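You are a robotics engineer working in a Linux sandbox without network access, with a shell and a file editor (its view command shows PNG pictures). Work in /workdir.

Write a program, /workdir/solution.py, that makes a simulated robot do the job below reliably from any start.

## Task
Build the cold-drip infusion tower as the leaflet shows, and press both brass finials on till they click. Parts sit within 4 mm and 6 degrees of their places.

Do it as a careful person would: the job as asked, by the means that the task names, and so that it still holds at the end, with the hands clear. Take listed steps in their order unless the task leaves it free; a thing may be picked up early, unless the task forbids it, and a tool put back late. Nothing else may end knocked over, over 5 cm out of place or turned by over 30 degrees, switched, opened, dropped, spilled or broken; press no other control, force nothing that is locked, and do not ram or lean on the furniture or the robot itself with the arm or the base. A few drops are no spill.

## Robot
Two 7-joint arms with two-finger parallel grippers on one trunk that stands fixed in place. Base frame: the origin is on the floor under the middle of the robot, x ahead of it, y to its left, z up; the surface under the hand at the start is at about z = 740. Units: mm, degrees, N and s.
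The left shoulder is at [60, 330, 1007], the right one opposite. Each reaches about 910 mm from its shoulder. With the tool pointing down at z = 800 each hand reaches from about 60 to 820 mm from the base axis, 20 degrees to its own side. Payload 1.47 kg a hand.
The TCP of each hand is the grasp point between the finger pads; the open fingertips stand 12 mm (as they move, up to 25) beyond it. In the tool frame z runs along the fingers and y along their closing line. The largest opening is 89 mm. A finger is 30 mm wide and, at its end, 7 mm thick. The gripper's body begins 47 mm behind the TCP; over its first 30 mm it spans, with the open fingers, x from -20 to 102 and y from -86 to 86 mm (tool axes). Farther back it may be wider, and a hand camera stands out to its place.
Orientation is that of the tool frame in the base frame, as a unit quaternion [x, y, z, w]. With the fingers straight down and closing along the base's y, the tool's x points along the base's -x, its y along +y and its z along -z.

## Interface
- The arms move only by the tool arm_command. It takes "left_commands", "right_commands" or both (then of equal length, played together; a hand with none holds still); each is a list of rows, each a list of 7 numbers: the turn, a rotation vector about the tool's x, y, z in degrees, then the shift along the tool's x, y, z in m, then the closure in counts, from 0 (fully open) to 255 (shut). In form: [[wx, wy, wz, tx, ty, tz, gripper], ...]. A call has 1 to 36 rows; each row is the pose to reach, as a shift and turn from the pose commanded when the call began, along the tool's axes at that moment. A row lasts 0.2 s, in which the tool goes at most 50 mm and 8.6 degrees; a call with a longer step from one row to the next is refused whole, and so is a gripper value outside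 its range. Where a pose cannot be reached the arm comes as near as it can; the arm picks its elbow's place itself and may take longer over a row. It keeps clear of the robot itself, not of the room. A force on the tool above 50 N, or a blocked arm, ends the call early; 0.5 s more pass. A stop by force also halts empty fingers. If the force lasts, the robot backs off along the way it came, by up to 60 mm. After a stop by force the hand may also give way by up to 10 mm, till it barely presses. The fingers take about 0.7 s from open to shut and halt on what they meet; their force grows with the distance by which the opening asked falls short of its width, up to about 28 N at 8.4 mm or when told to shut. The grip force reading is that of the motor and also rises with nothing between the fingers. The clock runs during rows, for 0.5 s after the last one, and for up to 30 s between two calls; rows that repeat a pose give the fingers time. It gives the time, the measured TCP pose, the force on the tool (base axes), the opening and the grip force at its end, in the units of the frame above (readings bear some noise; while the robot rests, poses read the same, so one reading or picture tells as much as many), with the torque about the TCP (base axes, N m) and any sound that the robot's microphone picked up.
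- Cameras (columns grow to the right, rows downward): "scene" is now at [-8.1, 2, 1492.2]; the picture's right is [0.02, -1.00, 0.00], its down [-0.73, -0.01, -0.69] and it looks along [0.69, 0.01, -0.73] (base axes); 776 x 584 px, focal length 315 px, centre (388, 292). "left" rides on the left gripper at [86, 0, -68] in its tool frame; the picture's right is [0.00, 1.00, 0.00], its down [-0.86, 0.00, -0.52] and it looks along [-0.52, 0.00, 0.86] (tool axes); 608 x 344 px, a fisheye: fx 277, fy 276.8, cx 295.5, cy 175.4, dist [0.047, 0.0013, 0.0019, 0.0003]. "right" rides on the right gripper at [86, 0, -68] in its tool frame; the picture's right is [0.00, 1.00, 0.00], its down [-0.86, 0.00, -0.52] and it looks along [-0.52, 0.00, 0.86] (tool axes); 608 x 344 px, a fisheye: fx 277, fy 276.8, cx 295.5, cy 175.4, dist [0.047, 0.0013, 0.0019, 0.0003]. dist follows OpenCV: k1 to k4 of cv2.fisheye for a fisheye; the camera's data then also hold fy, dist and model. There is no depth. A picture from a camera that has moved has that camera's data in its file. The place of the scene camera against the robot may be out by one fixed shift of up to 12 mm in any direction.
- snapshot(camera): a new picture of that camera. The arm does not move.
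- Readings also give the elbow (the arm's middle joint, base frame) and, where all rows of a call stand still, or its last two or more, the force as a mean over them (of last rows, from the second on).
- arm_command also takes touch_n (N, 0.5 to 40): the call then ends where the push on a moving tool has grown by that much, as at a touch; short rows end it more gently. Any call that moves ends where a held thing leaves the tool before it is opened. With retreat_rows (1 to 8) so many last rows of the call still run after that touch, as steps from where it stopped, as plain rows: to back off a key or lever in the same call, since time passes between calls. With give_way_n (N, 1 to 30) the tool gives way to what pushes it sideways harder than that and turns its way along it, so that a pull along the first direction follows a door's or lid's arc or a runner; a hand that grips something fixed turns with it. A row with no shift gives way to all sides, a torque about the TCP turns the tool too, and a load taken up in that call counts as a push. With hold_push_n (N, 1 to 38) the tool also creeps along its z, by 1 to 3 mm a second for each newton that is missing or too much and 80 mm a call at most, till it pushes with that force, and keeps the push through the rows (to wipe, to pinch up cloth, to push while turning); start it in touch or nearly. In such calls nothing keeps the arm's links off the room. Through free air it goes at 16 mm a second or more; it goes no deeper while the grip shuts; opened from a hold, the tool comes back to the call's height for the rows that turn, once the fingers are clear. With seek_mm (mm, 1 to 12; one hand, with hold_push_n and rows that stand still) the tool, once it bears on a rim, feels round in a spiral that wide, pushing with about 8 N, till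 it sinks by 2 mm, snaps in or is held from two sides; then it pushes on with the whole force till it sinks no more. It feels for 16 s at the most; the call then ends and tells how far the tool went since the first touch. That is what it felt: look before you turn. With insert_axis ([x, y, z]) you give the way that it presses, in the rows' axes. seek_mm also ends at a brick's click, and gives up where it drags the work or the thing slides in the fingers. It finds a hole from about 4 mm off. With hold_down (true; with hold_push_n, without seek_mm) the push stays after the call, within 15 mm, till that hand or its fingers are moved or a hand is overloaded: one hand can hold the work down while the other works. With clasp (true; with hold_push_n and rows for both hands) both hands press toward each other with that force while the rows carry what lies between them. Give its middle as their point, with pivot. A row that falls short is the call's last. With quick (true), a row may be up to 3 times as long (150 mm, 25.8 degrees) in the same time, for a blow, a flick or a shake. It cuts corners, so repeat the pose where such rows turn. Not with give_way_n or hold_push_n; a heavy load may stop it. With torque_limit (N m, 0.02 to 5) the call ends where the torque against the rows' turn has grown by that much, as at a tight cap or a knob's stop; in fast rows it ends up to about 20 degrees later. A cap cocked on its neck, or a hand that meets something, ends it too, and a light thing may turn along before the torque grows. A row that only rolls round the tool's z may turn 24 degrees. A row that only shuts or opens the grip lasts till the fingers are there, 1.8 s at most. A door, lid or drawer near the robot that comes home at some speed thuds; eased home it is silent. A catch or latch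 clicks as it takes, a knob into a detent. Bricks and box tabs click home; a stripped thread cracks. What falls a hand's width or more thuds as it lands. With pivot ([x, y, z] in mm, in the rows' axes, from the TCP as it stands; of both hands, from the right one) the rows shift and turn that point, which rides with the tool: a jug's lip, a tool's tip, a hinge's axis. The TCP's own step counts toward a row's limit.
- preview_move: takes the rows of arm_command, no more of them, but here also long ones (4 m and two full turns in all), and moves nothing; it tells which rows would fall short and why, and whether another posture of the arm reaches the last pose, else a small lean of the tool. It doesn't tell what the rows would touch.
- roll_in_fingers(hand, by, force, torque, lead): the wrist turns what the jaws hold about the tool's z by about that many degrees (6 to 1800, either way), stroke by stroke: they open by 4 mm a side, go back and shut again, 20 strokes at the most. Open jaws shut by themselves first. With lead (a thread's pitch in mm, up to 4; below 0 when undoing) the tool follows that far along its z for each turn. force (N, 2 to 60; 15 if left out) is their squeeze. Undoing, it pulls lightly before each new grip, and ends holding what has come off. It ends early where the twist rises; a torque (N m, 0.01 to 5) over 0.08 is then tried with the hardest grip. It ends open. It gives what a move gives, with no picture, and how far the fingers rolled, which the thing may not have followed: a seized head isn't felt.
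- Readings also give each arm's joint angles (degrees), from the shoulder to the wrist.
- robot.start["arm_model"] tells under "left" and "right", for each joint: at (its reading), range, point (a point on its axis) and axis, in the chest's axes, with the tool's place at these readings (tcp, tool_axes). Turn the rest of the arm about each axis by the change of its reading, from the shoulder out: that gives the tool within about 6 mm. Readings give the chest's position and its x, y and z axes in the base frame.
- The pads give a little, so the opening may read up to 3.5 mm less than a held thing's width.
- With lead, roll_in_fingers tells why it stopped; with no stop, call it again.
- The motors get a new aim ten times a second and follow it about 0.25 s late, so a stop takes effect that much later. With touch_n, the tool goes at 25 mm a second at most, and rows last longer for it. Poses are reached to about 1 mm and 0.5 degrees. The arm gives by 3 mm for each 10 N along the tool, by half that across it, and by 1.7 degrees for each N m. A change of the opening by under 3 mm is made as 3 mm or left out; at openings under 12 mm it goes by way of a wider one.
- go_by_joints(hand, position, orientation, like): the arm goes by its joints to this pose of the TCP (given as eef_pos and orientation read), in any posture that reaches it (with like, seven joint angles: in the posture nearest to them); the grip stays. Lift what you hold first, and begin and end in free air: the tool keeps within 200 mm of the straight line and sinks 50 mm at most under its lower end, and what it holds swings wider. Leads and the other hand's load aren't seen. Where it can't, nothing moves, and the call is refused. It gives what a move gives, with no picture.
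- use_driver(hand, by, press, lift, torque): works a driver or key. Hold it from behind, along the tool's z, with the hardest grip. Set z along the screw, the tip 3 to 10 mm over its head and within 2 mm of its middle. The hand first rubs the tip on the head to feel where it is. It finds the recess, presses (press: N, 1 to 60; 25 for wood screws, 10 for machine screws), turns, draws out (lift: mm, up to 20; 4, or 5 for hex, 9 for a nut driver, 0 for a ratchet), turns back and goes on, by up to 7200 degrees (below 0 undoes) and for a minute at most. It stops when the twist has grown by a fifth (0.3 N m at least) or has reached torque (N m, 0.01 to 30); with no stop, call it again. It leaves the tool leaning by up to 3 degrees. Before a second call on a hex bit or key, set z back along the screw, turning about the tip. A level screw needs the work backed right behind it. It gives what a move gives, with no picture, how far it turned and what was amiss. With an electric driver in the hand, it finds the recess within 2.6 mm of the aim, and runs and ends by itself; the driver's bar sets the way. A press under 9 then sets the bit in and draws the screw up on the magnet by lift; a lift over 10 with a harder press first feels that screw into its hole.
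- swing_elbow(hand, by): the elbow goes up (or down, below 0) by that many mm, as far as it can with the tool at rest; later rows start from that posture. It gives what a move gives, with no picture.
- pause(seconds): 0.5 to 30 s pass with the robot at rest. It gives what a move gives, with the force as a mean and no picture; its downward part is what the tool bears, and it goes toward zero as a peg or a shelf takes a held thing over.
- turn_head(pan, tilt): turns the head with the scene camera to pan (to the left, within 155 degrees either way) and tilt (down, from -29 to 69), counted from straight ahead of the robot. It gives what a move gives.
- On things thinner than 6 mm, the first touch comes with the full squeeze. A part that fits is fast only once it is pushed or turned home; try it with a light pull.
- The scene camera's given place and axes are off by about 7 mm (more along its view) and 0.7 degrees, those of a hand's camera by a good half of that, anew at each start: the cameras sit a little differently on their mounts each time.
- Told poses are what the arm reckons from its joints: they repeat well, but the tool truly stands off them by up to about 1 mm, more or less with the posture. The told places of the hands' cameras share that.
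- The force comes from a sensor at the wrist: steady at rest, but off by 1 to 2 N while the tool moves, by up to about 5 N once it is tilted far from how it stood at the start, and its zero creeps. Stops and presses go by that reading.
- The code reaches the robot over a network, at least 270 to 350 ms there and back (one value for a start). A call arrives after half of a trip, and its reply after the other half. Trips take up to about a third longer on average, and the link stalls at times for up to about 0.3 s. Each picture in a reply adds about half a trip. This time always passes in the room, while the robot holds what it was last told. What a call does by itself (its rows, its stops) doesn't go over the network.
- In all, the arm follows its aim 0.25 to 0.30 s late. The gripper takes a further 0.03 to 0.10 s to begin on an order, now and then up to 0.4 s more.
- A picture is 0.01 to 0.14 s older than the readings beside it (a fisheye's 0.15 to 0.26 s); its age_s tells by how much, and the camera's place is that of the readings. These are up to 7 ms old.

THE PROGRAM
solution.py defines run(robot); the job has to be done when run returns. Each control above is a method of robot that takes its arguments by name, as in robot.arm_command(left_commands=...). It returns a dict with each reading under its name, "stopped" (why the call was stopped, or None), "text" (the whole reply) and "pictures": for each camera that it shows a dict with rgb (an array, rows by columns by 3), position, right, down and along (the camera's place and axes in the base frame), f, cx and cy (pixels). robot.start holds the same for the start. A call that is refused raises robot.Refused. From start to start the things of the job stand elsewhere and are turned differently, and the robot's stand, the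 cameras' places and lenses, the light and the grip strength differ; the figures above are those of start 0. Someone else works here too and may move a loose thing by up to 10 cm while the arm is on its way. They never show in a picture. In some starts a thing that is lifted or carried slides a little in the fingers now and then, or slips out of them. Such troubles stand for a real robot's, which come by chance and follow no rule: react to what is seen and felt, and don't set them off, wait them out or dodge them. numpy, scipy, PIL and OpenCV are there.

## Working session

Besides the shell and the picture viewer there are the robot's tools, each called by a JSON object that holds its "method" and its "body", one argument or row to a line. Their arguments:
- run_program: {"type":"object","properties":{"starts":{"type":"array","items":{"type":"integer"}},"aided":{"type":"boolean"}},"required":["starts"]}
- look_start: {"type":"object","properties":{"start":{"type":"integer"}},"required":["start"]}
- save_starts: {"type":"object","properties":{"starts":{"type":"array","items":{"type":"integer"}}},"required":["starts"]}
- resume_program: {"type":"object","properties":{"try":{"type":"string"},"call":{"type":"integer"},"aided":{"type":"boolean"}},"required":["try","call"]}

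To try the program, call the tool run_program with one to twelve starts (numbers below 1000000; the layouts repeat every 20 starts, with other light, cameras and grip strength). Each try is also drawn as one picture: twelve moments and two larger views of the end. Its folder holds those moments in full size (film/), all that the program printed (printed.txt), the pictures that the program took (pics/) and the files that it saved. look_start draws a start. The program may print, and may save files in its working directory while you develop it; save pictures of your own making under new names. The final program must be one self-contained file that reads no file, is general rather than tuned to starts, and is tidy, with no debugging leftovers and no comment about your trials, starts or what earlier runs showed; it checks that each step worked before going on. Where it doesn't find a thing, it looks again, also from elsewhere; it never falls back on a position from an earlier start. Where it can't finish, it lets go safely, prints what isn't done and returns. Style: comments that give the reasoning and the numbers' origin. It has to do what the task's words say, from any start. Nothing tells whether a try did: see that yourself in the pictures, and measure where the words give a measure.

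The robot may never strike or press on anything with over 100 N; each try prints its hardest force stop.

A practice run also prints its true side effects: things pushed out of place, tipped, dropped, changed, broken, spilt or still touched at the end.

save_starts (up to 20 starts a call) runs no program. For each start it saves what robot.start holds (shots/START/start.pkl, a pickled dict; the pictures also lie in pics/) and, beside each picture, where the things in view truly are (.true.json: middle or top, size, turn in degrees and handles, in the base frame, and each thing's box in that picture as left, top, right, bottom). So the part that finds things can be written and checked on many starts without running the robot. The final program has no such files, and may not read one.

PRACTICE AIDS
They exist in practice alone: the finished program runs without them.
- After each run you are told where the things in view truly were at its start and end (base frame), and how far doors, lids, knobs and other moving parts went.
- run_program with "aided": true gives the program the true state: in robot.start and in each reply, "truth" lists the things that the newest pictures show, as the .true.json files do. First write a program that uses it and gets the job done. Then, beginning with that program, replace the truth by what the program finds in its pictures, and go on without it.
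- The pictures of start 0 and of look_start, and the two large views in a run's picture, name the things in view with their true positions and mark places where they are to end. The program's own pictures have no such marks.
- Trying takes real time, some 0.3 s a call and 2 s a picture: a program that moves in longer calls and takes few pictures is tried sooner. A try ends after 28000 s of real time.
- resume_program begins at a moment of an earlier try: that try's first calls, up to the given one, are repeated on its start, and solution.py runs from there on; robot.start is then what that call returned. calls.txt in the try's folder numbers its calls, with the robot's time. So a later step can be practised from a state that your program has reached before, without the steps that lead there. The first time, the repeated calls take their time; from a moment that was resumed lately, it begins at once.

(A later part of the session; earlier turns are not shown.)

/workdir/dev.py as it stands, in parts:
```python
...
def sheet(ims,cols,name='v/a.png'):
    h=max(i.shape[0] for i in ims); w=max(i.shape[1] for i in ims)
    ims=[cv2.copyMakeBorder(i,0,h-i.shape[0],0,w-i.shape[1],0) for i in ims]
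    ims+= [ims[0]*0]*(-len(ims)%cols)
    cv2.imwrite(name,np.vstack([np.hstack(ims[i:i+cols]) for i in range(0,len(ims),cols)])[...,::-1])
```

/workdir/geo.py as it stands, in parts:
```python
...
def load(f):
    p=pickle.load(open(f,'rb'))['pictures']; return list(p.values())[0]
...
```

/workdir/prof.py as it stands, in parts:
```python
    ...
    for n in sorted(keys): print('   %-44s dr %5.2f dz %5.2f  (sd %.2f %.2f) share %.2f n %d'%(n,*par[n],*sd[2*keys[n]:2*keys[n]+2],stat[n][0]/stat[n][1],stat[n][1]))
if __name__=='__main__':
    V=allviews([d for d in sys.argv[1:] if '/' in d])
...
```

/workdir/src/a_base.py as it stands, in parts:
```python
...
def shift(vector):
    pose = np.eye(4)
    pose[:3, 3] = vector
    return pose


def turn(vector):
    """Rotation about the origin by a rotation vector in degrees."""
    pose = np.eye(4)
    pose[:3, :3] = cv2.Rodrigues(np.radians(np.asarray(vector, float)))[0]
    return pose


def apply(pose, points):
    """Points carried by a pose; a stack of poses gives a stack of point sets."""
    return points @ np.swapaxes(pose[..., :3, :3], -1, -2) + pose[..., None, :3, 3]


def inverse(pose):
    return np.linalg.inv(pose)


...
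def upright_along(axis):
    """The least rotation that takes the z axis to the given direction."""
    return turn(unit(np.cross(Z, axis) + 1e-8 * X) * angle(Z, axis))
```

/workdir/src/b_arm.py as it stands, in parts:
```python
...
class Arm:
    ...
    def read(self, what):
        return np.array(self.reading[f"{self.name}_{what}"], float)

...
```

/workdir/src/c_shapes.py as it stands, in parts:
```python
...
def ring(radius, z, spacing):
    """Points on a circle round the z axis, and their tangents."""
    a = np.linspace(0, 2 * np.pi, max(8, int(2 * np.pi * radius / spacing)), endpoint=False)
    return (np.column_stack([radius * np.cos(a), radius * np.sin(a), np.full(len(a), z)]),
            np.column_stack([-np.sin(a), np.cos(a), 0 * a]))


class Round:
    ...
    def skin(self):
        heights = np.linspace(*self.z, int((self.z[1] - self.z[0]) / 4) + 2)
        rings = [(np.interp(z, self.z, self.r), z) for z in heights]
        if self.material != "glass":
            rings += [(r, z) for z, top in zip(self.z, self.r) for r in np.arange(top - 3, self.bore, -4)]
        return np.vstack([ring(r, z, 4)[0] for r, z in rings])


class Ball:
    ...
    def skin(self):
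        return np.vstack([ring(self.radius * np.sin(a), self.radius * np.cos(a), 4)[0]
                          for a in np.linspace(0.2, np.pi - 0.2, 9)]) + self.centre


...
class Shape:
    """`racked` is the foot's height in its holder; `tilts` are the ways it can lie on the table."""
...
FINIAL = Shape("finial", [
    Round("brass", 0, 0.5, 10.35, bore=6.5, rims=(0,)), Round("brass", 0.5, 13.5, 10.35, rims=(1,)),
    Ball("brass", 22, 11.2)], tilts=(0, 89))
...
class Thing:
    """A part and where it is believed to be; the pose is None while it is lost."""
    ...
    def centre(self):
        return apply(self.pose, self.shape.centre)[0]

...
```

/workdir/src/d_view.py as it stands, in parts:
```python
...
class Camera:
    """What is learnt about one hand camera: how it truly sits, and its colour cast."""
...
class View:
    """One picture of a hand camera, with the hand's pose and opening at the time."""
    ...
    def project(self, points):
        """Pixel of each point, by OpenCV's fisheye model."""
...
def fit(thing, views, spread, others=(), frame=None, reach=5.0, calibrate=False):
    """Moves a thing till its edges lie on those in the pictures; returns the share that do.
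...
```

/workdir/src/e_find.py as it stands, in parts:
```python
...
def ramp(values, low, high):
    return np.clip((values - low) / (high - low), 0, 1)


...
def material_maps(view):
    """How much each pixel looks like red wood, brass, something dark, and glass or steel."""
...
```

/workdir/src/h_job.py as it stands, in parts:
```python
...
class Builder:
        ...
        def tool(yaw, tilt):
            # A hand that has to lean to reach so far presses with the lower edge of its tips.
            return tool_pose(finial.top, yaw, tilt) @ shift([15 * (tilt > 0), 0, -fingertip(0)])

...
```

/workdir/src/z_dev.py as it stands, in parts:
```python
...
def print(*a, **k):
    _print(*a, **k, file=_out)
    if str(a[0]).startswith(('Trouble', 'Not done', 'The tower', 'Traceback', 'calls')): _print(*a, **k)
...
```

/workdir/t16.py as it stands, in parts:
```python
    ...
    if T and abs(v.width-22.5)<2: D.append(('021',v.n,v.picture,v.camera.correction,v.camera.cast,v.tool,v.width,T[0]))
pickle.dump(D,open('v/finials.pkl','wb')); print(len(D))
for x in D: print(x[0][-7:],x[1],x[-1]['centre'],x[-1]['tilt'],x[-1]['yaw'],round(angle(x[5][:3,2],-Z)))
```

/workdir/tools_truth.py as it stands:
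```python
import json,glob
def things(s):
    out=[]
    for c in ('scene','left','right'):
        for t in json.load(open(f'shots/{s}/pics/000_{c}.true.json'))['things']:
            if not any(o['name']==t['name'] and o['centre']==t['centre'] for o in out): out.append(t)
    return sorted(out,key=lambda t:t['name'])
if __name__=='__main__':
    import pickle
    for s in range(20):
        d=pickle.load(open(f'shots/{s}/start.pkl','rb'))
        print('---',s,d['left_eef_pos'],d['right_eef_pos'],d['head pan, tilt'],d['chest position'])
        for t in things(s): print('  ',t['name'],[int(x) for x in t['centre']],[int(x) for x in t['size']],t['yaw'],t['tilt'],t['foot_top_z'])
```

View /workdir/start0/pics/000_scene.png

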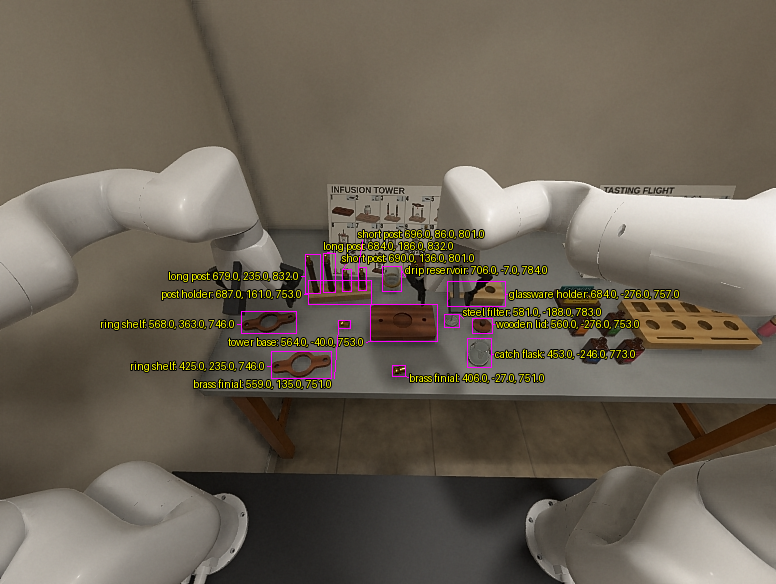

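```bash
cd /workdir && ls runs/020_start41 runs/020_start41/film; cat runs/020_start41/dev.txt | cut -c1-220 | head -150
```

```text
runs/020_start41:
cal.pkl
calls.txt
ck_0000.pkl
ck_0051.pkl
ck_0067.pkl
ck_0085.pkl
ck_0103.pkl
ck_0119.pkl
ck_0134.pkl
ck_0150.pkl
ck_0166.pkl
ck_0182.pkl
ck_0199.pkl
ck_0212.pkl
ck_0228.pkl
ck_0240.pkl
ck_0256.pkl
ck_0272.pkl
dev.txt
film
film.png
log.pkl
pics
printed.txt
solution.py

runs/020_start41/film:
00_0s.png
01_24s.png
02_78s.png
03_97s.png
04_130s.png
05_167s.png
06_209s.png
07_263s.png
08_328s.png
09_389s.png
10_481s.png
11_592s.png
  survey ring shelf [0.7, 0.69, 0.1] [True] err[-0.1 -0.9  0. ] lean 0.0/0 dyaw 0.2
  survey ring shelf [0.69, 0.1, 0.09] [True] err[ 0.9 -0.3  0. ] lean 0.0/0 dyaw -0.2
  survey long post [0.58, 0.53, 0.17] [True] err[ 1.1 -0.9  0.5] lean 0.3/0
  survey long post [0.53, 0.17, 0.13] [True] err[ 0.9 -1.1  0.5] lean 0.2/0
  survey short post [0.47, 0.46, 0.18] [True] err[ 0.8 -1.1  0.5] lean 0.1/0
  survey short post [0.46, 0.11, 0.1] [True] err[ 0.8 -1.3  0.5] lean 0.0/0
  survey wooden lid [0.5, 0.23, 0.2] [True] err[ 0.3 -0.8  0.7] lean 0.1/0
  survey finial [0.42, 0.42, 0.4] [True] err[1.1 0.5 0.2] lean 88.9/89
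  survey finial [0.37, 0.37, 0.27] [True] err[ 1.3 -0.3  0.4] lean 89.0/89
  survey steel filter [0.38, 0.08, 0.07] [True] err[0.8 0.1 0. ] lean 0.2/0
  survey infusion chamber [0.36, 0.11, 0.09] [True] err[2.6 0.5 0. ] lean 0.6/0
  survey drip reservoir [0.2, 0.09, 0.07] [True] err[ 2.6 -0.6 -0.2] lean 0.4/0
  survey catch flask [0.24, 0.09, 0.08] [True] err[ 1.7 -0.4 -0.2] lean 0.3/0
PICK catch flask right 87.0 [0 0] [ -3.  -3.  10. 145.   1.  38.   6.] call 30
   look 0.49 moved [-1.4 -0.9  0. ] False err[ 0.3 -1.3 -0.1] lean 0.5/0
   near 0.4 moved [-1.3 -0.1  0. ] err[-1.1 -1.3 -0.1] lean 1.1/0 False
   grip 56.1 [-0.5  0.5  0.1  0.7 -0.3 -0.6]
PLACE 61.0 300 [ 23.  31.  10. 100.  -7.  49.   1.] call 37
    route right 2 short 0 ends [25. 21.]
   held 0.44 [ 0.3 -0.1  0.  -1.2  1.9  0.8] before err[-1.4 -0.3 -0.2] lean 0.1/1 after err[-1.3 -2.6 -0.9] lean 0.2/1
   base 0.75 err[ 1.3 -1.5  0. ] lean 0.0/0 dyaw -0.1
   on base 0.75 err[ 1.3 -1.5  0. ] lean 0.0/0 dyaw -0.1
   over (0, 0) [ 0.3 -0.3 -0.3] 
   down 7.2 True [-0.8 -0.5  0.1] 56.1 []
   held 0.67 [-0.2 -0.1 -0.   2.3  0.4 -1.8] before err[-1.2 -2.8 -0.9] lean 0.2/1 after err[ 0.9 -1.8  1. ] lean 0.3/1
   short 9.1
PLACE 78.0 300 [ 23.  30.  10. 101.  -7.  48.   2.] call 44
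   held 0.61 [-0.1 -0.1 -0.   0.4  0.1  0.1] before err[ 0.5 -2.4  1.2] lean 0.1/1 after err[ 0.9 -2.3  1.1] lean 0.3/1
   base 0.76 err[ 1.1 -1.   0. ] lean 0.0/0 dyaw -0.1
   on base 0.76 err[ 1.1 -1.   0. ] lean 0.0/0 dyaw -0.1
   over (0, 0) [-0.  -0.2 -0.3] 
   down 1.5 True [-0.5 -0.4  0.5] 56.1 []
   set 0.56 [ 0.5 -1.2  0.1  1.2 -0.6  0.7] err[ 1.9 -1.4  0.5] lean 1.3/0
PICK long post left 39.0 [285   0] [ -5.  30.  10.  79.  -6.  71. -70.] call 51
   look 0.81 moved [-0.9  0.3  0. ] False err[ 0.  -0.7  0.5] lean 0.1/0
   near 0.77 moved [-0.1 -0.9  0. ] err[-0.  -1.6  0.5] lean 0.2/0 False
   grip 21.1 [ 0.  -0.3 -0.1 -1.8 -0.2 -0.3]
PLACE 16.0 315 [ 19.  18.  10. 101.  -3.  62.   6.] call 59
    route left 2 short 0 ends [24.6 21. ]
   held 0.84 [ 0.1  0.1 -0.   0.1  0.3 -0.1] before err[ 0.8 -0.5  0. ] lean 0.2/0 after err[ 0.8 -0.8  0.1] lean 0.3/0
   base 0.8 err[ 0.6 -0.8  0. ] lean 0.0/0 dyaw -0.0
   on base 0.8 err[ 0.6 -0.8  0. ] lean 0.0/0 dyaw 0.0
   over (0, 0) [ 0.   1.3 -0.9] 
   down 0.3 True [ 0.1 -0.3  0.7] 21.1 []
   set 0.81 [-0.1  0.1 -0.  -0.   0.7 -0.7] err[ 0.1 -1.  -0.2] lean 0.2/0
PICK long post left 31.0 [0 0] [-10.  31.  10.  79.  -6.  71.   1.] call 67
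    route left 2 short 0 ends [19.8 19.6]
   look 0.85 moved [ 0.3 -2.1 -0. ] False err[ 1.4 -3.   0.5] lean 0.1/0
   near 0.85 moved [-0.8  1.6 -0. ] err[ 0.6 -1.4  0.5] lean 0.2/0 False
   grip 21.6 [-0.2  0.   0.  -0.4 -0.2 -0. ]
PLACE 16.0 225 [30. 34. 10. 77. -6. 69.  1.] call 76
    route left 3 short 0 ends [25.  12.3]
   held 0.83 [ 0.5  0.1 -0.   0.   0.4  0.6] before err[ 0.2 -0.7  0.6] lean 0.2/0 after err[ 0.3 -0.8  0. ] lean 0.6/0
   base 0.81 err[ 0.2 -1.7  0. ] lean 0.0/0 dyaw -0.3
   on base 0.81 err[ 0.2 -1.7  0. ] lean 0.0/0 dyaw -0.3
   over (0, 0) [-0.4  0.9 -0.9] 
   down -0.4 True [0.3 0.2 0.9] 21.6 []
   set 0.8 [-0.6  0.4 -0.   0.2 -0.7 -1.5] err[ 0.2 -0.7 -1.1] lean 0.7/0
PICK ring shelf right 51.0 [-15  15] [ 50.  44.  10.  83.  -3.  39. -19.] call 85
    route right 2 short 0 ends [25. 25.]
   look 0.74 moved [ 2.6 -0.4  0. ] False err[ 3.5 -0.7  0. ] lean 0.0/0 dyaw -0.3
   near 0.68 moved [-0.9 -0.2  0. ] err[ 2.6 -0.9  0. ] lean 0.0/0 dyaw -0.2 False
   grip 75.2 [ 0.1  0.1 -0.3 -0.   0.1 -0.1]
PLACE 22.0 0 [ 17.  17.  10. 100.  11.  55. -60.] call 95
    route right 2 short 0 ends [ 2.6 21. ]
   held 0.73 [-0.1  0.3  0.8  1.1  2.6 -0.8] before err[ 0.2 -1.5 -0.3] lean 0.1/0 dyaw 0.7 after err[ 2.9 -1.2  0.7] lean 0.3/0 dyaw -0.1
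   base 0.81 err[2.3 0.4 0. ] lean 0.0/0 dyaw -0.1
   on long post 0.67 err[ 2.9 -0.2  0.5] lean 0.2/0
   on long post 0.75 err[ 2.9 -0.4  0.5] lean 0.2/0
   over (0, 0) [-0.8  1.1  0.4] 
   down 0.9 True [ 0.  -0.4 -0.1] 75.2 []
   set 0.73 [ 0.1 -0.2 -0.1 -0.5 -0.2  0.3] err[ 2.7 -1.1  0.3] lean 0.3/0 dyaw -0.2
PICK infusion chamber right 58.0 [15  0] [ 6. 30. 10. 85. -5. 65.  2.] call 103
    route right 2 short 0 ends [25. 25.]
   look 0.61 moved [-1.2 -1.4  0. ] False err[ 1.3 -1.   0. ] lean 0.6/0
   near 0.61 moved [-0.8 -0.3  0. ] err[ 0.5 -1.3  0. ] lean 0.4/0 False
   grip 51.3 [-0.3  0.3 -0.4  0.7  0.2 -0.7]
PLACE 39.0 285 [24. 21. 10. 80. -4. 78. -1.] call 111
    route right 2 short 0 ends [25. 21.]
   held 0.66 [ 0.3 -0.   0.   0.1  1.6 -1.3] before err[-0.1 -1.3 -0.7] lean 0.2/1 after err[ 0.7 -2.5  0.6] lean 0.5/1
   base 0.64 err[ 1.8 -0.5  0. ] lean 0.0/0 dyaw -0.2
   on ring shelf 0.71 err[ 1.5 -2.1 -0. ] lean 0.0/0 dyaw -0.1
   over (0, 0) [0.2 0.6 1.2] 
   down 1.2 True [-0.4 -0.4  0.8] 51.3 []
   set 0.64 [-0.2 -0.4  0.   0.7  0.3  0.7] err[ 1.  -0.7  0.7] lean 0.5/0
PICK steel filter right 98.0 [60 10] [ 45.  10.  10. 119.  -1.  42.  -5.] call 119
   look 0.79 moved [ 0.8 -1.3 -0. ] False err[ 1.6 -1.2  0. ] lean 0.5/0
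   near 0.83 moved [-0.2 -0.4  0. ] err[ 1.4 -1.6  0. ] lean 0.4/0 False
   grip 14.1 [ 0.3 -0.   0.4  0.2  0.1  0.3]
PLACE 75.0 240 [23. 11. 10. 92. -2. 67. -2.] call 126
    route right 2 short 0 ends [25.  21.1]
   held 0.74 [ 0.7  0.3  0.1 -0.2  0.9 -0.7] before err[ 1.2 -1.7 -0.5] lean 0.2/1 after err[ 1.3 -2.1  0.1] lean 0.8/1
   base 0.67 err[1.3 0.3 0. ] lean 0.0/0 dyaw -0.3
   on infusion chamber 0.75 err[ 0.8 -0.7 -0. ] lean 0.3/0
   over (0, 0) [-0.1  0.8 -0.6] 
   down 0.1 True [ 0.1 -0.4  0.2] 14.1 []
   set 0.57 [ 0.8  1.3 -0.  -2.2 -0.2  1.1] err[ 0.8 -2.   1.1] lean 1.5/0
PICK short post left 38.0 [285   0] [ -1.  34.  10.  84.  -6.  62. -65.] call 134
   look 0.62 moved [-0.5 -0.3 -0. ] False err[ 0.3 -1.5  0.5] lean 0.3/0
   near 0.65 moved [-0.6  0.1 -0. ] err[-0.3 -1.4  0.5] lean 0.6/0 False
   grip 20.9 [-0.1 -0.4  0.   0.4 -1.1 -1.3]
PLACE 16.0 315 [20. 15. 10. 91. -3. 74.  5.] call 142
    route left 2 short 0 ends [20.4 25. ]
   held 0.81 [-0.5  0.5  0.  -0.1  0.3  0.4] before err[-0.5 -0.7 -0.5] lean 0.1/1 after err[-0.6 -1.  -0.9] lean 0.6/1
   base 0.75 err[ 0.1 -0.8  0. ] lean 0.0/0 dyaw -0.2
   on ring shelf 0.65 err[ 0.6 -1.6 -0. ] lean 0.0/0 dyaw -0.5
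   over (0, 0) [ 0.4  0.1 -0.1] 
   down -0.2 True [0.1 0.2 0.2] 20.9 []
   set 0.71 [-0.4  0.  -0.   0.8  0.4 -0.8] err[-0.3 -1.1 -0.3] lean 0.4/0
PICK short post left 45.0 [30 10] [  6.  29.  10.  95. -15.  51.  53.] call 150
    route left 2 short 0 ends [21.  20.4]
   look 0.72 moved [ 0.2 -0.1 -0. ] False err[ 1.  -1.4  0.5] lean 0.7/0
   near 0.64 moved [-0.3  0.   0. ] err[ 0.7 -1.3  0.5] lean 0.2/0 False
   grip 21.6 [-0.  -0.2 -0.1 -0.7 -0.  -0.5]
PLACE 15.0 195 [29. 23. 10. 84. -4. 64. -1.] call 158
    route left 2 short 0 ends [19.9 15.3]
   held 0.68 [ 1.2  0.6  0.2 -0.6  0.9  0.5] before err[ 0.2 -0.8  0.1] lean 0.1/1 after err[-0.5 -1.1 -0.5] lean 1.3/1
   base 0.77 err[ 0.4 -1.   0. ] lean 0.0/0 dyaw -0.3
   on ring shelf 0.5 err[ 0.5 -1.4 -0. ] lean 0.0/0 dyaw -0.5
   over (0, 0) [ 0.2 -0.1 -0.3] 
   down -0.5 True [ 0.  -0.1  0.3] 21.6 []
   set 0.64 [-0.1 -0.4 -0.   0.3  0.4 -0.3] err[-0.1 -1.2  0.2] lean 0.4/0
PICK ring shelf left 51.0 [-30   0] [  3.  20.  10. 118.  -5.  43.  71.] call 166
    route left 2 short 0 ends [25. 25.]
   look 0.8 moved [0.8 0.9 0. ] False err[0.7 0.  0. ] lean 0.0/0 dyaw 0.0
   near 0.72 moved [-0.2  0.3  0. ] err[0.5 0.3 0. ] lean 0.0/0 dyaw -0.2 False
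   grip 75.2 [-0.  -0.4  0.   0.1  0.3 -0.7]
PLACE 24.0 180 [ 24.  30.  10.  64.  -5.  86. -83.] call 174
    route left 2 short 0 ends [12.4 21. ]
   held 0.73 [ 0.9 -0.5 -0.4  0.1  0.5 -0.3] before err[-0.4 -0.7 -0.8] lean 0.1/0 dyaw -0.6 after err[-0.9 -0.6 -0.5] lean 1.0/0 dyaw -0.2
   base 0.84 err[-0.1 -1.3  0. ] lean 0.0/0 dyaw -0.4
   on short post 0.69 err[-1.1 -1.3  0.5] lean 0.5/0
   on short post 0.73 err[-0.1 -1.8  0.5] lean 1.0/0
   over (0, 0) [-0.3 -0.5  0.5] 
   down 0.2 True [0.3 0.  0.6] 75.2 []
   set 0.68 [-0.6  0.2 -0.3  0.3 -0.9 -0.5] err[-1.4 -0.6 -0.5] lean 0.6/0 dyaw -0.6
PICK finial left 120.0 [-0. 75.] [ 27.  15.  10. 122. -17.  53. -42.] call 182
    route left 2 short 0 ends [25. 25.]
   look 0.88 moved [-1.7 -1.2 -0.1] False err[-0.6 -0.7  0. ] lean 88.3/89
   near 0.82 moved [-0.5 -1.6  0.4] err[-1.1 -2.3  0.4] lean 88.7/89 False
   grip 22.9 [-0.4 -0.2 -0.2  0.3  0.2  0. ]
PLACE 58.0 150 [  -7.   39.   10.   74.   60.  104. -118.] call 191
    route left 2 short 0 ends [ 4.4 25. ]
   held 0.89 [ 0.   0.   0.  -0.3  0.4 -0.4] before err[-0.1  0.4  3.1] lean 0.2/0 after err[-0.3  1.   2.9] lean 0.2/0
   base 0.76 err[ 0.6 -0.2  0. ] lean 0.0/0 dyaw 0.2
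   on ring shelf 0.8 err[-0.8 -0.9 -0. ] lean 0.0/0 dyaw 0.0
   over (0, 0) [-0.6 -1.   0.3] 
   down 1.9 True [0.7 1.3 1.1] 22.9 []
   set 0.81 [-0.7 -0.6  0.   0.8  0.   1.1] err[-0.6 -0.5  1.6] lean 1.0/0
PRESS left 15.0 [330   0] [21. 23. 10. 68. -4. 89.  0.] call 199
```

```bash
cd /workdir && cat moves.py slides.py; python3 moves.py runs/020_start40 2>&1 | cut -c1-200 | head -60; grep -n "reservoir" runs/020_start40/dev.txt | cut -c1-200 | head -20
```

```text
import pickle,sys,numpy as np
for d in sys.argv[1:]:
    st,calls=pickle.load(open(d+'/log.pkl','rb')); print('==',d)
    known={}
    for t in st.get('truth') or []: known.setdefault(t['name'],[]).append(t)
    last=st
    for i,(n,kw,o) in enumerate(calls):
        if isinstance(o,str): print(i+1,o); continue
        if n!='snapshot': last=o
        ev=[l for l in o['text'].split('\n') if l.startswith('heard') or 'left the tool' in l or 'limit' in l]
        if ev: print(i+1,n,ev,[np.round(last[h+'_eef_pos']) for h in ('left','right')])
        for t in o.get('truth') or []:
            L=known.setdefault(t['name'],[]); c=np.array(t['centre'])
            hand=min(np.linalg.norm(c-last[h+'_eef_pos']) for h in ('left','right'))
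            if not L or min(np.linalg.norm(c-k['centre']) for k in L)>2.5:
                if hand>90 and i>30: print('  ',i+1,t['name'],t['centre'],t['tilt'],t['yaw'],'hand',round(hand))
                L.append(t)
import pickle,sys,numpy as np
from scipy.spatial.transform import Rotation as R
np.set_printoptions(precision=1,suppress=True,linewidth=200)
for d in sys.argv[1:]:
    st,calls=pickle.load(open(d+'/log.pkl','rb')); last=st; held={}; seen=[]; out=[]
    def pose(o,h): return np.array(o[h+'_eef_pos']),R.from_quat(o[h+'_orientation']).as_matrix()
    for i,(n,kw,o) in enumerate(calls):
        if isinstance(o,str): continue
        if n!='snapshot': last=o
        T=o.get('truth') or []
        for h in ('left','right'):
            p,M=pose(last,h); w=last[h+'_width']; rows=kw.get(h+'_commands')
            if rows and rows[-1][6]==255 and h not in held and w>5:
                t=min(T or seen,key=lambda t:np.linalg.norm(np.array(t['centre'])-p)); held[h]=[t['name'],M.T@(np.array(t['centre'])-p),t['tilt'],i+1,w,np.zeros(3)]
            elif rows and rows[-1][6]!=255 and h in held: del held[h]
            elif h in held:
                nm,c0,t0,i0,w0,prev=held[h]; c=[t for t in T if t['name']==nm]
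                if w<3: out.append(f'   {i+1} {nm} OUT  (grasp {i0})'); del held[h]; continue
                if c:
                    t=min(c,key=lambda t:np.linalg.norm(np.array(t['centre'])-p)); dl=M.T@(np.array(t['centre'])-p)-c0
                    if 1.9<np.linalg.norm(dl-prev)<60: out.append(f'   {i+1} {n[:4]} {nm} grasp {i0} tool {dl-prev} world {M@(dl-prev)} tilt {t0}->{t["tilt"]} w {w0}->{w} z {p[2]:.0f}'); held[h][5]=dl
        if T: seen=T
    print(d); print('\n'.join(out))
== runs/020_start40
215 arm_command ['heard: snap'] [array([ 564.,   23., 1042.]), array([ 310., -330., 1140.])]
243 arm_command ['heard: snap'] [array([ 309.,  330., 1140.]), array([ 568., -104., 1042.])]
   248 drip reservoir [673.0, -49.0, 784.0] 180 -64.0 hand 119
12:  survey drip reservoir [0.24, 0.09, 0.07] [True] err[-0.  -0.1  0.7] lean 0.0/0
180:PICK drip reservoir left 75.0 [270  20] [ 15.  52.  10.  59.  12.  63. -74.] call 245
183:PICK drip reservoir left inf [-17. 120.] [ 37. 100.  10.  38.  93. 115. 140.] call 249
184:Trouble: no grasp brings the drip reservoir to its place.
199:  survey drip reservoir [0.13, 0.08, 0.08] [] err[ 0.2 -0.2  0.9] lean 179.8/180
201:PICK drip reservoir left inf [-144.  120.] [  29.   38.   10.  107. -129.   35.  -37.] call 282
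202:Trouble: no grasp brings the drip reservoir to its place.
216:  survey drip reservoir [0.15, 0.1, 0.09] [True] err[-0.  -0.5  0.9] lean 179.6/180
218:PICK drip reservoir left inf [160. 120.] [ 46.  61.  10.  67. -75.  74. -56.] call 312
219:Trouble: no grasp brings the drip reservoir to its place.
233:  survey drip reservoir [0.15, 0.09, 0.08] [] err[ 0.3 -0.4  0.8] lean 179.7/180
235:PICK drip reservoir left inf [-168.  120.] [ 41.  49.  10.  89. -89.  59. -51.] call 342
236:Trouble: no grasp brings the drip reservoir to its place.
251:  survey drip reservoir [0.11, 0.08, 0.08] [] err[-0.1 -0.2  0.9] lean 179.6/180
253:PICK drip reservoir left inf [135. 120.] [ 54.  96.  10.  38. -67. 108. -76.] call 373
254:Trouble: no grasp brings the drip reservoir to its place.
268:  survey drip reservoir [0.17, 0.09, 0.08] [True] err[ 0.1 -0.2  0.9] lean 179.7/180
270:PICK drip reservoir left inf [142. 120.] [  38.   44.   10.   98. -100.   50.  -47.] call 403
271:Trouble: no grasp brings the drip reservoir to its place.
272:Not done: drip reservoir, wooden lid.
```

```bash
cd /workdir && python3 - <<'E'
exec(open('dev.py').read())
from tools_truth import things as TH
for n in range(20):
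    T=TH(n); b=[t for t in T if t['name']=='tower base'][0]
    print(n,'base',np.round(b['centre'][:2]),b['yaw'],[ (np.round(np.array(t['centre'][:2])).tolist(),t['tilt'],t['yaw']) for t in T if t['name'] in('brass finial','drip reservoir')])
print([t for t in TH(0) if t['name']=='drip reservoir'])
print(sorted({t['name'] for n in range(20) for t in TH(n)}))
E
```

```text
0 base [564. -40.] -88.0 [([406.0, -27.0], 89, -162.0), ([559.0, 135.0], 89, 170.0), ([706.0, -7.0], 0, -15.0)]
1 base [577.  -6.] -85.0 [([443.0, 110.0], 89, 0.0), ([682.0, 36.0], 89, 19.0), ([778.0, -306.0], 0, -159.0)]
2 base [502. -28.] 99.0 [([375.0, -303.0], 89, 157.0), ([390.0, 61.0], 89, -39.0), ([728.0, -337.0], 0, -14.0)]
3 base [557.  48.] 179.0 [([401.0, 102.0], 89, -77.0), ([395.0, -64.0], 89, -10.0), ([855.0, -89.0], 0, -127.0)]
4 base [587.  76.] -160.0 [([338.0, -31.0], 89, 74.0), ([400.0, -169.0], 89, 179.0), ([812.0, -166.0], 0, 35.0)]
5 base [484. -26.] -91.0 [([462.0, -191.0], 89, 124.0), ([588.0, -102.0], 89, -28.0), ([342.0, -252.0], 0, -107.0)]
6 base [594.  10.] -92.0 [([461.0, -99.0], 89, 97.0), ([608.0, -134.0], 89, 46.0), ([769.0, 75.0], 0, -50.0)]
7 base [688. -40.] -5.0 [([686.0, -179.0], 89, -100.0), ([476.0, -134.0], 89, -90.0), ([807.0, -402.0], 0, -69.0)]
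8 base [496.  31.] 2.0 [([358.0, -24.0], 89, 81.0), ([409.0, -128.0], 89, -154.0), ([405.0, -222.0], 0, 130.0)]
9 base [487. -15.] 147.0 [([296.0, 2.0], 89, -131.0), ([288.0, -173.0], 89, 51.0), ([708.0, -304.0], 0, 27.0)]
10 base [439.  17.] -85.0 [([473.0, 200.0], 89, -22.0), ([552.0, -2.0], 89, -87.0), ([668.0, -264.0], 0, 16.0)]
11 base [535. 132.] -177.0 [([509.0, -26.0], 89, 61.0), ([481.0, 240.0], 89, -165.0), ([676.0, -324.0], 0, -67.0)]
12 base [403. -29.] -88.0 [([360.0, -170.0], 89, 143.0), ([506.0, -30.0], 89, -143.0), ([277.0, -384.0], 0, 107.0)]
13 base [618.  10.] -90.0 [([513.0, -106.0], 89, -130.0), ([713.0, -102.0], 89, 59.0), ([760.0, 14.0], 0, 63.0)]
14 base [528.   6.] -74.0 [([406.0, -131.0], 89, -108.0), ([573.0, -251.0], 89, 3.0), ([488.0, -175.0], 0, -54.0)]
15 base [582. -52.] 86.0 [([393.0, -104.0], 89, -172.0), ([443.0, -191.0], 89, -175.0), ([563.0, -482.0], 77, -4.0)]
16 base [373. -41.] 178.0 [([406.0, 62.0], 89, 11.0), ([640.0, -120.0], 89, -57.0), ([560.0, -97.0], 0, 3.0)]
17 base [688. -56.] -56.0 [([445.0, 95.0], 89, -38.0), ([456.0, -309.0], 89, 176.0), ([517.0, -68.0], 0, -115.0)]
18 base [ 562. -112.] 175.0 [([478.0, -236.0], 89, -33.0), ([703.0, -146.0], 89, 55.0), ([615.0, -412.0], 0, 170.0)]
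19 base [518.  29.] -37.0 [([544.0, 189.0], 89, -70.0), ([361.0, 26.0], 89, -159.0), ([424.0, -193.0], 0, -77.0)]
[{'name': 'drip reservoir', 'centre': [706.0, -7.0, 784.0], 'size': [61.0, 61.0, 89.0], 'yaw': -15.0, 'tilt': 0, 'foot_top_z': [740.0, 829.0], 'box': [382, 266, 401, 291]}]
['anise extract bottle', 'brass finial', 'catch flask', 'drip reservoir', 'glassware holder', 'infusion chamber', 'long post', 'peach concentrate bottle', 'post holder', 'ring shelf', 'short post', 'steel filter', 'tower base', 'wooden lid']
```

```bash
cd /workdir && cat > t17.py <<'E'
exec(open('dev.py').read())
D=pickle.load(open('v/finials.pkl','rb'))
def mk(x):
    c=Camera(); c.correction=x[3]; c.cast=x[4]; v=View(x[2],c,x[5],x[6]); t=x[7]
    a=np.radians(t['tilt']); h=np.radians(t['yaw']-90); ax=np.array([np.sin(a)*np.cos(h),np.sin(a)*np.sin(h),np.cos(a)])
    th=Thing(FINIAL,shift(t['centre'])@upright_along(ax)@shift(-FINIAL.centre))
    return v,th
if __name__=='__main__':
    ims=[]; seen=set()
    for k,x in enumerate(D):
        v,th=mk(x); L=inverse(v.tool)@th.pose; tilt=np.degrees(np.arctan2(L[0,2],-L[2,2])); ball=apply(L,22*Z)[0]
        key=(x[0],round(tilt/4))
        if key in seen: continue
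        seen.add(key); print(k,x[0][-7:],x[1],'tilt',round(tilt),'ball',ball,x[7]['tilt'])
        c=v.project(th.centre[None])[0].astype(int); r=48
        im=cv2.resize(x[2]['rgb'][c[1]-r:c[1]+r,c[0]-r:c[0]+r],None,fx=2.5,fy=2.5,interpolation=cv2.INTER_CUBIC)
        cv2.putText(im,f'{k} t{tilt:.0f}',(2,14),0,.5,(0,255,0)); ims.append(im)
    sheet(ims[:24],6)
E
python3 t17.py
```

```text
0 start20 185 tilt 81 ball [ 0.08 -0.3  18.89] 1
10 start20 213 tilt 82 ball [ 0.34  0.68 18.78] 41
15 start20 228 tilt 90 ball [ 0.16 -0.22 19.38] 49
18 start21 185 tilt 85 ball [ 1.48  0.19 16.75] 0
21 start21 193 tilt 89 ball [ 0.73 -0.32 17.34] 35
22 start21 196 tilt 91 ball [ 0.35 -0.43 17.7 ] 37
23 start34 188 tilt 69 ball [ 3.99  0.27 19.95] 3
24 start34 190 tilt 64 ball [ 4.03 -0.14 20.09] 22
26 start37 188 tilt 65 ball [ 4.95  0.78 21.32] 0
43 start40 201 tilt 81 ball [ 0.26 -0.39 17.59] 1
44 start40 229 tilt 71 ball [-2.95 -0.43 22.13] 1
45 start41 194 tilt 75 ball [-2.14 -0.28 20.08] 0
46 start41 223 tilt -42 ball [-5.78  0.2  21.61] 3
47 start42 228 tilt 62 ball [ 2.45 -0.12 22.21] 1
48 start43 193 tilt 81 ball [-0.59  0.65 18.5 ] 1
49 start43 224 tilt 75 ball [ 1.97 -0.08 19.  ] 0
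50 start44 226 tilt 67 ball [ 1.47 -0.27 21.73] 2
51 start44 254 tilt 61 ball [ 2.81 -0.22 22.2 ] 0
52 start45 197 tilt 92 ball [ 0.9   0.32 17.57] 2
53 start45 226 tilt -51 ball [-6.15  0.56 21.29] 89
54 start45 273 tilt 131 ball [-7.21 -0.45 22.63] 89
55 start45 379 tilt 120 ball [-2.03 -0.11 22.69] 89
56 start45 425 tilt 146 ball [-7.04 -0.07 21.44] 90
57 start45 440 tilt 67 ball [ 3.61 -0.76 21.22] 2
58 start46 189 tilt 86 ball [ 1.14 -0.33 16.68] 1
59 start46 218 tilt 106 ball [-2.1  -0.07 20.28] 1
60 start47 181 tilt -46 ball [-6.06 -0.11 20.82] 1
61 start47 184 tilt -46 ball [-7.26 -0.49 20.49] 1
64 start47 219 tilt 66 ball [ 0.37  0.19 23.3 ] 1
65 start49 262 tilt 67 ball [ 4.28 -0.52 20.28] 2
66 021 11 tilt 109 ball [-4.22  0.69 19.58] 19
67 021 94 tilt 81 ball [ 3.84 -0.11 18.07] 1
```

View /workdir/v/a.png

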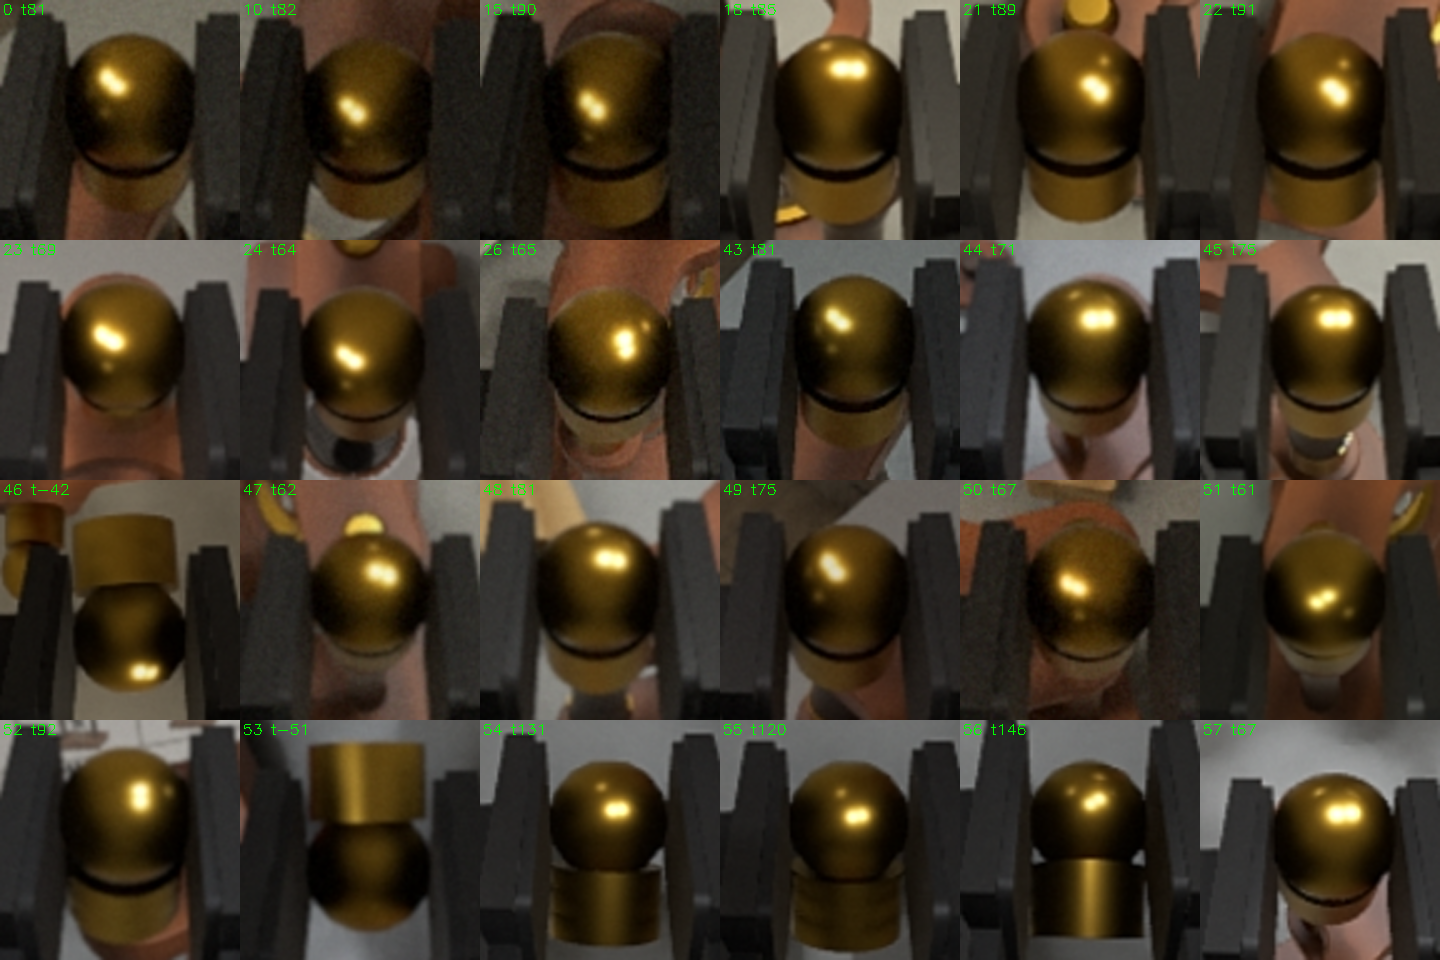

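```bash
cd /workdir && cat > t18.py <<'E'
__name__='x'
exec(open('t17.py').read())
BALL=Shape('ball',[Ball('brass',22,11.2)]); 
BALL.centre=22*Z
def cover(view,maps,pose,piece):
    px=view.project(apply(pose,piece))
    m=np.zeros(maps.shape,np.uint8); cv2.fillConvexPoly(m,cv2.convexHull((px*16).round().astype(np.int32)),255,cv2.LINE_AA,4)
    return m/255.
sock=FINIAL.pieces[1].skin(); sock=np.vstack([ring(10.35,0,1)[0],ring(10.35,13.5,1)[0]]); ballp=np.vstack([ring(11.2*np.sin(a),22+11.2*np.cos(a),2)[0] for a in np.linspace(.1,3.04,19)])
ths=[.15,.25,.35,.5]; R=[]
for k,x in enumerate(D):
    v,th=mk(x); L=inverse(v.tool)@th.pose; tilt=np.degrees(np.arctan2(L[0,2],-L[2,2])); c=apply(L,22*Z)[0]
    fr=v.tool@shift(c*[1,0,1]); b=Thing(BALL,fr@shift(-22*Z))
    sh=fit(b,[v],[0,0,0,1.5,.5,1.5],frame=fr,reach=5); cb=apply(inverse(v.tool)@b.pose,22*Z)[0]
    M=material_maps(v); out=[]; mb=cover(v,M[...,1],b.pose,ballp)
    T=np.arange(tilt-40,tilt+41,2)
    masks=[cover(v,M[...,1],v.tool@shift(cb)@turn((180-t)*Y)@shift(-22*Z),sock)*(1-mb)*v.clear for t in T]
    for thr in ths:
        sc=(np.clip(M[...,1],0,2*thr)-thr)/thr
        light=v.rgb.mean(2); sc*=ramp(light,8,25)
        out.append(T[np.argmax([(m*sc).sum() for m in masks])]-tilt)
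    print(k,x[0][-7:],x[1],'tilt',round(tilt),'ball',round(sh,2),cb-c,out)
E
python3 t18.py | sed 's/np.float64//g'
```

```text
0 start20 185 tilt 81 ball 0.78 [ 2.16  1.59 -1.37] [(-2.0), (-4.0), (-4.0), (-4.0)]
1 start20 187 tilt 80 ball 0.7 [ 1.15  1.64 -0.66] [(-2.0), (-4.0), (-4.0), (-4.0)]
2 start20 190 tilt 81 ball 0.86 [ 2.24  1.51 -1.37] [(-2.0), (-2.0), (-2.0), (-4.0)]
3 start20 193 tilt 80 ball 0.74 [ 0.29  1.46 -0.18] [(-2.0), (-2.0), (-2.0), (-4.0)]
4 start20 196 tilt 80 ball 0.85 [ 2.41  2.11 -1.28] [(-2.0), (-2.0), (-2.0), (-4.0)]
5 start20 199 tilt 80 ball 0.69 [ 0.07  0.44 -0.17] [(-2.0), (-2.0), (-4.0), (-4.0)]
6 start20 201 tilt 81 ball 0.64 [ 0.07  1.18 -0.31] [(-4.0), (-4.0), (-4.0), (-4.0)]
7 start20 204 tilt 81 ball 0.56 [ 2.35  1.23 -2.15] [(0.0), (0.0), (-2.0), (-2.0)]
8 start20 207 tilt 81 ball 0.62 [ 0.19  0.55 -0.59] [(-2.0), (-2.0), (-2.0), (-4.0)]
9 start20 210 tilt 81 ball 0.64 [ 0.02  0.93 -0.35] [(0.0), (0.0), (0.0), (-2.0)]
10 start20 213 tilt 82 ball 0.54 [-0.22  0.51 -0.47] [(-2.0), (-2.0), (-4.0), (-4.0)]
11 start20 216 tilt 82 ball 0.61 [ 2.14  1.75 -2.19] [(0.0), (0.0), (0.0), (-2.0)]
12 start20 219 tilt 84 ball 0.58 [ 0.47  0.96 -0.68] [(-2.0), (-2.0), (-4.0), (-4.0)]
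13 start20 222 tilt 86 ball 0.68 [ 0.66  0.68 -0.02] [(0.0), (-2.0), (-2.0), (-2.0)]
14 start20 225 tilt 86 ball 0.64 [ 0.93  1.25 -0.82] [(-2.0), (-2.0), (-4.0), (-4.0)]
15 start20 228 tilt 90 ball 0.68 [-0.11  1.22 -0.69] [(2.0), (0.0), (0.0), (0.0)]
16 start20 231 tilt 91 ball 0.61 [ 0.11  1.03 -0.43] [(-2.0), (-2.0), (-2.0), (-2.0)]
17 start20 234 tilt 91 ball 0.7 [-0.25  1.14 -0.22] [(2.0), (2.0), (2.0), (0.0)]
18 start21 185 tilt 85 ball 0.85 [ 1.02 -0.45 -1.28] [(0.0), (0.0), (-2.0), (-2.0)]
19 start21 187 tilt 85 ball 0.72 [ 1.09 -0.68 -1.2 ] [(-2.0), (-2.0), (-4.0), (-4.0)]
20 start21 190 tilt 86 ball 0.89 [ 1.44 -0.26 -1.59] [(-2.0), (-2.0), (-2.0), (-4.0)]
21 start21 193 tilt 89 ball 0.64 [ 1.23 -0.09 -0.89] [(-2.0), (-4.0), (-4.0), (-4.0)]
22 start21 196 tilt 91 ball 0.85 [ 1.15 -0.1  -1.29] [(-2.0), (-2.0), (-2.0), (-4.0)]
23 start34 188 tilt 69 ball 0.58 [ 1.88 -0.14 -1.75] [(-12.0), (-14.0), (-14.0), (-16.0)]
24 start34 190 tilt 64 ball 0.76 [-0.1  -0.52 -0.42] [(-6.0), (-12.0), (-12.0), (-14.0)]
25 start34 192 tilt 64 ball 0.71 [ 1.97 -0.16 -1.96] [(-2.0), (-38.0), (-34.0), (-28.0)]
26 start37 188 tilt 65 ball 0.73 [-0.89  0.96 -0.17] [(2.0), (-2.0), (-30.0), (-30.0)]
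27 start37 190 tilt 65 ball 0.58 [ 1.5   1.28 -2.26] [(-4.0), (-6.0), (-38.0), (-38.0)]
28 start37 193 tilt 65 ball 0.69 [ 0.66  1.21 -2.18] [(0.0), (-4.0), (-12.0), (-12.0)]
29 start37 196 tilt 65 ball 0.57 [ 0.8   1.27 -1.95] [(-4.0), (-4.0), (-38.0), (-38.0)]
30 start37 199 tilt 65 ball 0.76 [ 0.82  2.13 -1.86] [(-2.0), (-4.0), (-12.0), (-14.0)]
31 start37 202 tilt 65 ball 0.64 [ 0.73  1.74 -2.15] [(-4.0), (-4.0), (-38.0), (-38.0)]
32 start37 205 tilt 65 ball 0.73 [ 0.48  1.85 -1.78] [(-4.0), (-6.0), (-12.0), (-14.0)]
33 start37 208 tilt 64 ball 0.63 [ 0.69  1.94 -2.44] [(-4.0), (-4.0), (-10.0), (-40.0)]
34 start37 211 tilt 64 ball 0.7 [ 0.31  1.99 -2.08] [(-4.0), (-4.0), (-10.0), (-12.0)]
35 start37 214 tilt 64 ball 0.63 [ 0.97  1.46 -2.22] [(-4.0), (-6.0), (-38.0), (-38.0)]
36 start37 217 tilt 64 ball 0.62 [ 0.21  1.18 -1.95] [(-2.0), (-4.0), (-10.0), (-12.0)]
37 start37 220 tilt 64 ball 0.59 [ 0.66  0.84 -1.98] [(-4.0), (-6.0), (-40.0), (-40.0)]
38 start37 223 tilt 64 ball 0.75 [ 1.37  1.62 -1.54] [(-4.0), (-10.0), (-10.0), (-12.0)]
39 start37 227 tilt 64 ball 0.65 [ 0.52  1.22 -1.68] [(-4.0), (-10.0), (-12.0), (-12.0)]
40 start37 230 tilt 64 ball 0.64 [ 0.19  1.34 -1.81] [(-6.0), (-10.0), (-12.0), (-12.0)]
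41 start37 233 tilt 64 ball 0.62 [ 0.89  1.68 -1.63] [(-4.0), (-8.0), (-10.0), (-34.0)]
42 start37 236 tilt 64 ball 0.72 [ 0.41  1.18 -1.77] [(-4.0), (-8.0), (-12.0), (-12.0)]
43 start40 201 tilt 81 ball 0.78 [ 1.9   1.77 -0.86] [(-2.0), (-4.0), (-4.0), (-4.0)]
44 start40 229 tilt 71 ball 0.85 [ 4.66  0.83 -3.74] [(-8.0), (-10.0), (-12.0), (-18.0)]
45 start41 194 tilt 75 ball 0.89 [ 2.41  0.77 -1.45] [(-2.0), (-2.0), (-4.0), (-4.0)]
46 start41 223 tilt -42 ball 0.82 [-2.27  1.31  0.75] [(-32.0), (-26.0), (-2.0), (-2.0)]
47 start42 228 tilt 62 ball 0.8 [ 0.66  0.98 -0.17] [(-8.0), (-10.0), (-30.0), (-30.0)]
48 start43 193 tilt 81 ball 0.8 [ 0.97 -0.8  -1.32] [(-2.0), (-4.0), (-4.0), (-6.0)]
49 start43 224 tilt 75 ball 0.78 [ 1.27  0.28 -1.98] [(-4.0), (-4.0), (-4.0), (-6.0)]
50 start44 226 tilt 67 ball 0.69 [ 0.22  1.06 -0.37] [(-8.0), (-12.0), (-14.0), (-14.0)]
51 start44 254 tilt 61 ball 0.55 [ 0.71  0.36 -0.8 ] [(-6.0), (-6.0), (-8.0), (-8.0)]
52 start45 197 tilt 92 ball 0.88 [ 2.85  0.67 -1.84] [(-2.0), (-4.0), (-4.0), (-4.0)]
53 start45 226 tilt -51 ball 0.61 [0.42 0.75 0.35] [(4.0), (4.0), (4.0), (2.0)]
54 start45 273 tilt 131 ball 0.75 [-0.66  1.1  -0.75] [(28.0), (2.0), (2.0), (2.0)]
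55 start45 379 tilt 120 ball 0.84 [-1.32  1.05 -0.26] [(4.0), (4.0), (4.0), (0.0)]
56 start45 425 tilt 146 ball 0.54 [-0.79  0.82 -0.46] [(-2.0), (-2.0), (-2.0), (-2.0)]
57 start45 440 tilt 67 ball 0.82 [ 0.67  1.5  -2.52] [(-8.0), (-14.0), (-28.0), (-28.0)]
58 start46 189 tilt 86 ball 0.84 [ 1.13  1.78 -1.97] [(-2.0), (-2.0), (-2.0), (-4.0)]
59 start46 218 tilt 106 ball 0.83 [-0.2   0.6  -0.52] [(2.0), (0.0), (0.0), (0.0)]
60 start47 181 tilt -46 ball 0.63 [ 0.31 -0.01  0.4 ] [(7.105427357601002e-15), (-1.999999999999993), (-1.999999999999993), (-1.999999999999993)]
61 start47 184 tilt -46 ball 0.68 [0.98 0.09 0.72] [(14.0), (16.0), (16.0), (18.0)]
62 start47 188 tilt -46 ball 0.66 [ 0.33 -0.24  0.31] [(-7.105427357601002e-15), (-7.105427357601002e-15), (-2.000000000000007), (-2.000000000000007)]
63 start47 191 tilt -46 ball 0.67 [0.3  0.02 0.27] [(6.0), (6.0), (6.0), (4.0)]
64 start47 219 tilt 66 ball 0.91 [ 2.22  0.05 -2.14] [(-6.0), (-8.0), (-28.0), (-28.0)]
65 start49 262 tilt 67 ball 0.59 [ 0.65 -0.56 -1.52] [(-8.0), (-12.0), (-12.0), (-14.0)]
66 021 11 tilt 109 ball 0.7 [-0.79 -0.96 -3.25] [(-40.0), (-40.0), (-40.0), (-40.0)]
67 021 94 tilt 81 ball 0.46 [-2.44 -0.27  2.04] [(0.0), (0.0), (0.0), (-2.0)]
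68 021 162 tilt 80 ball 0.83 [ 0.32  0.51 -3.93] [(0.0), (-2.0), (-2.0), (-4.0)]
```

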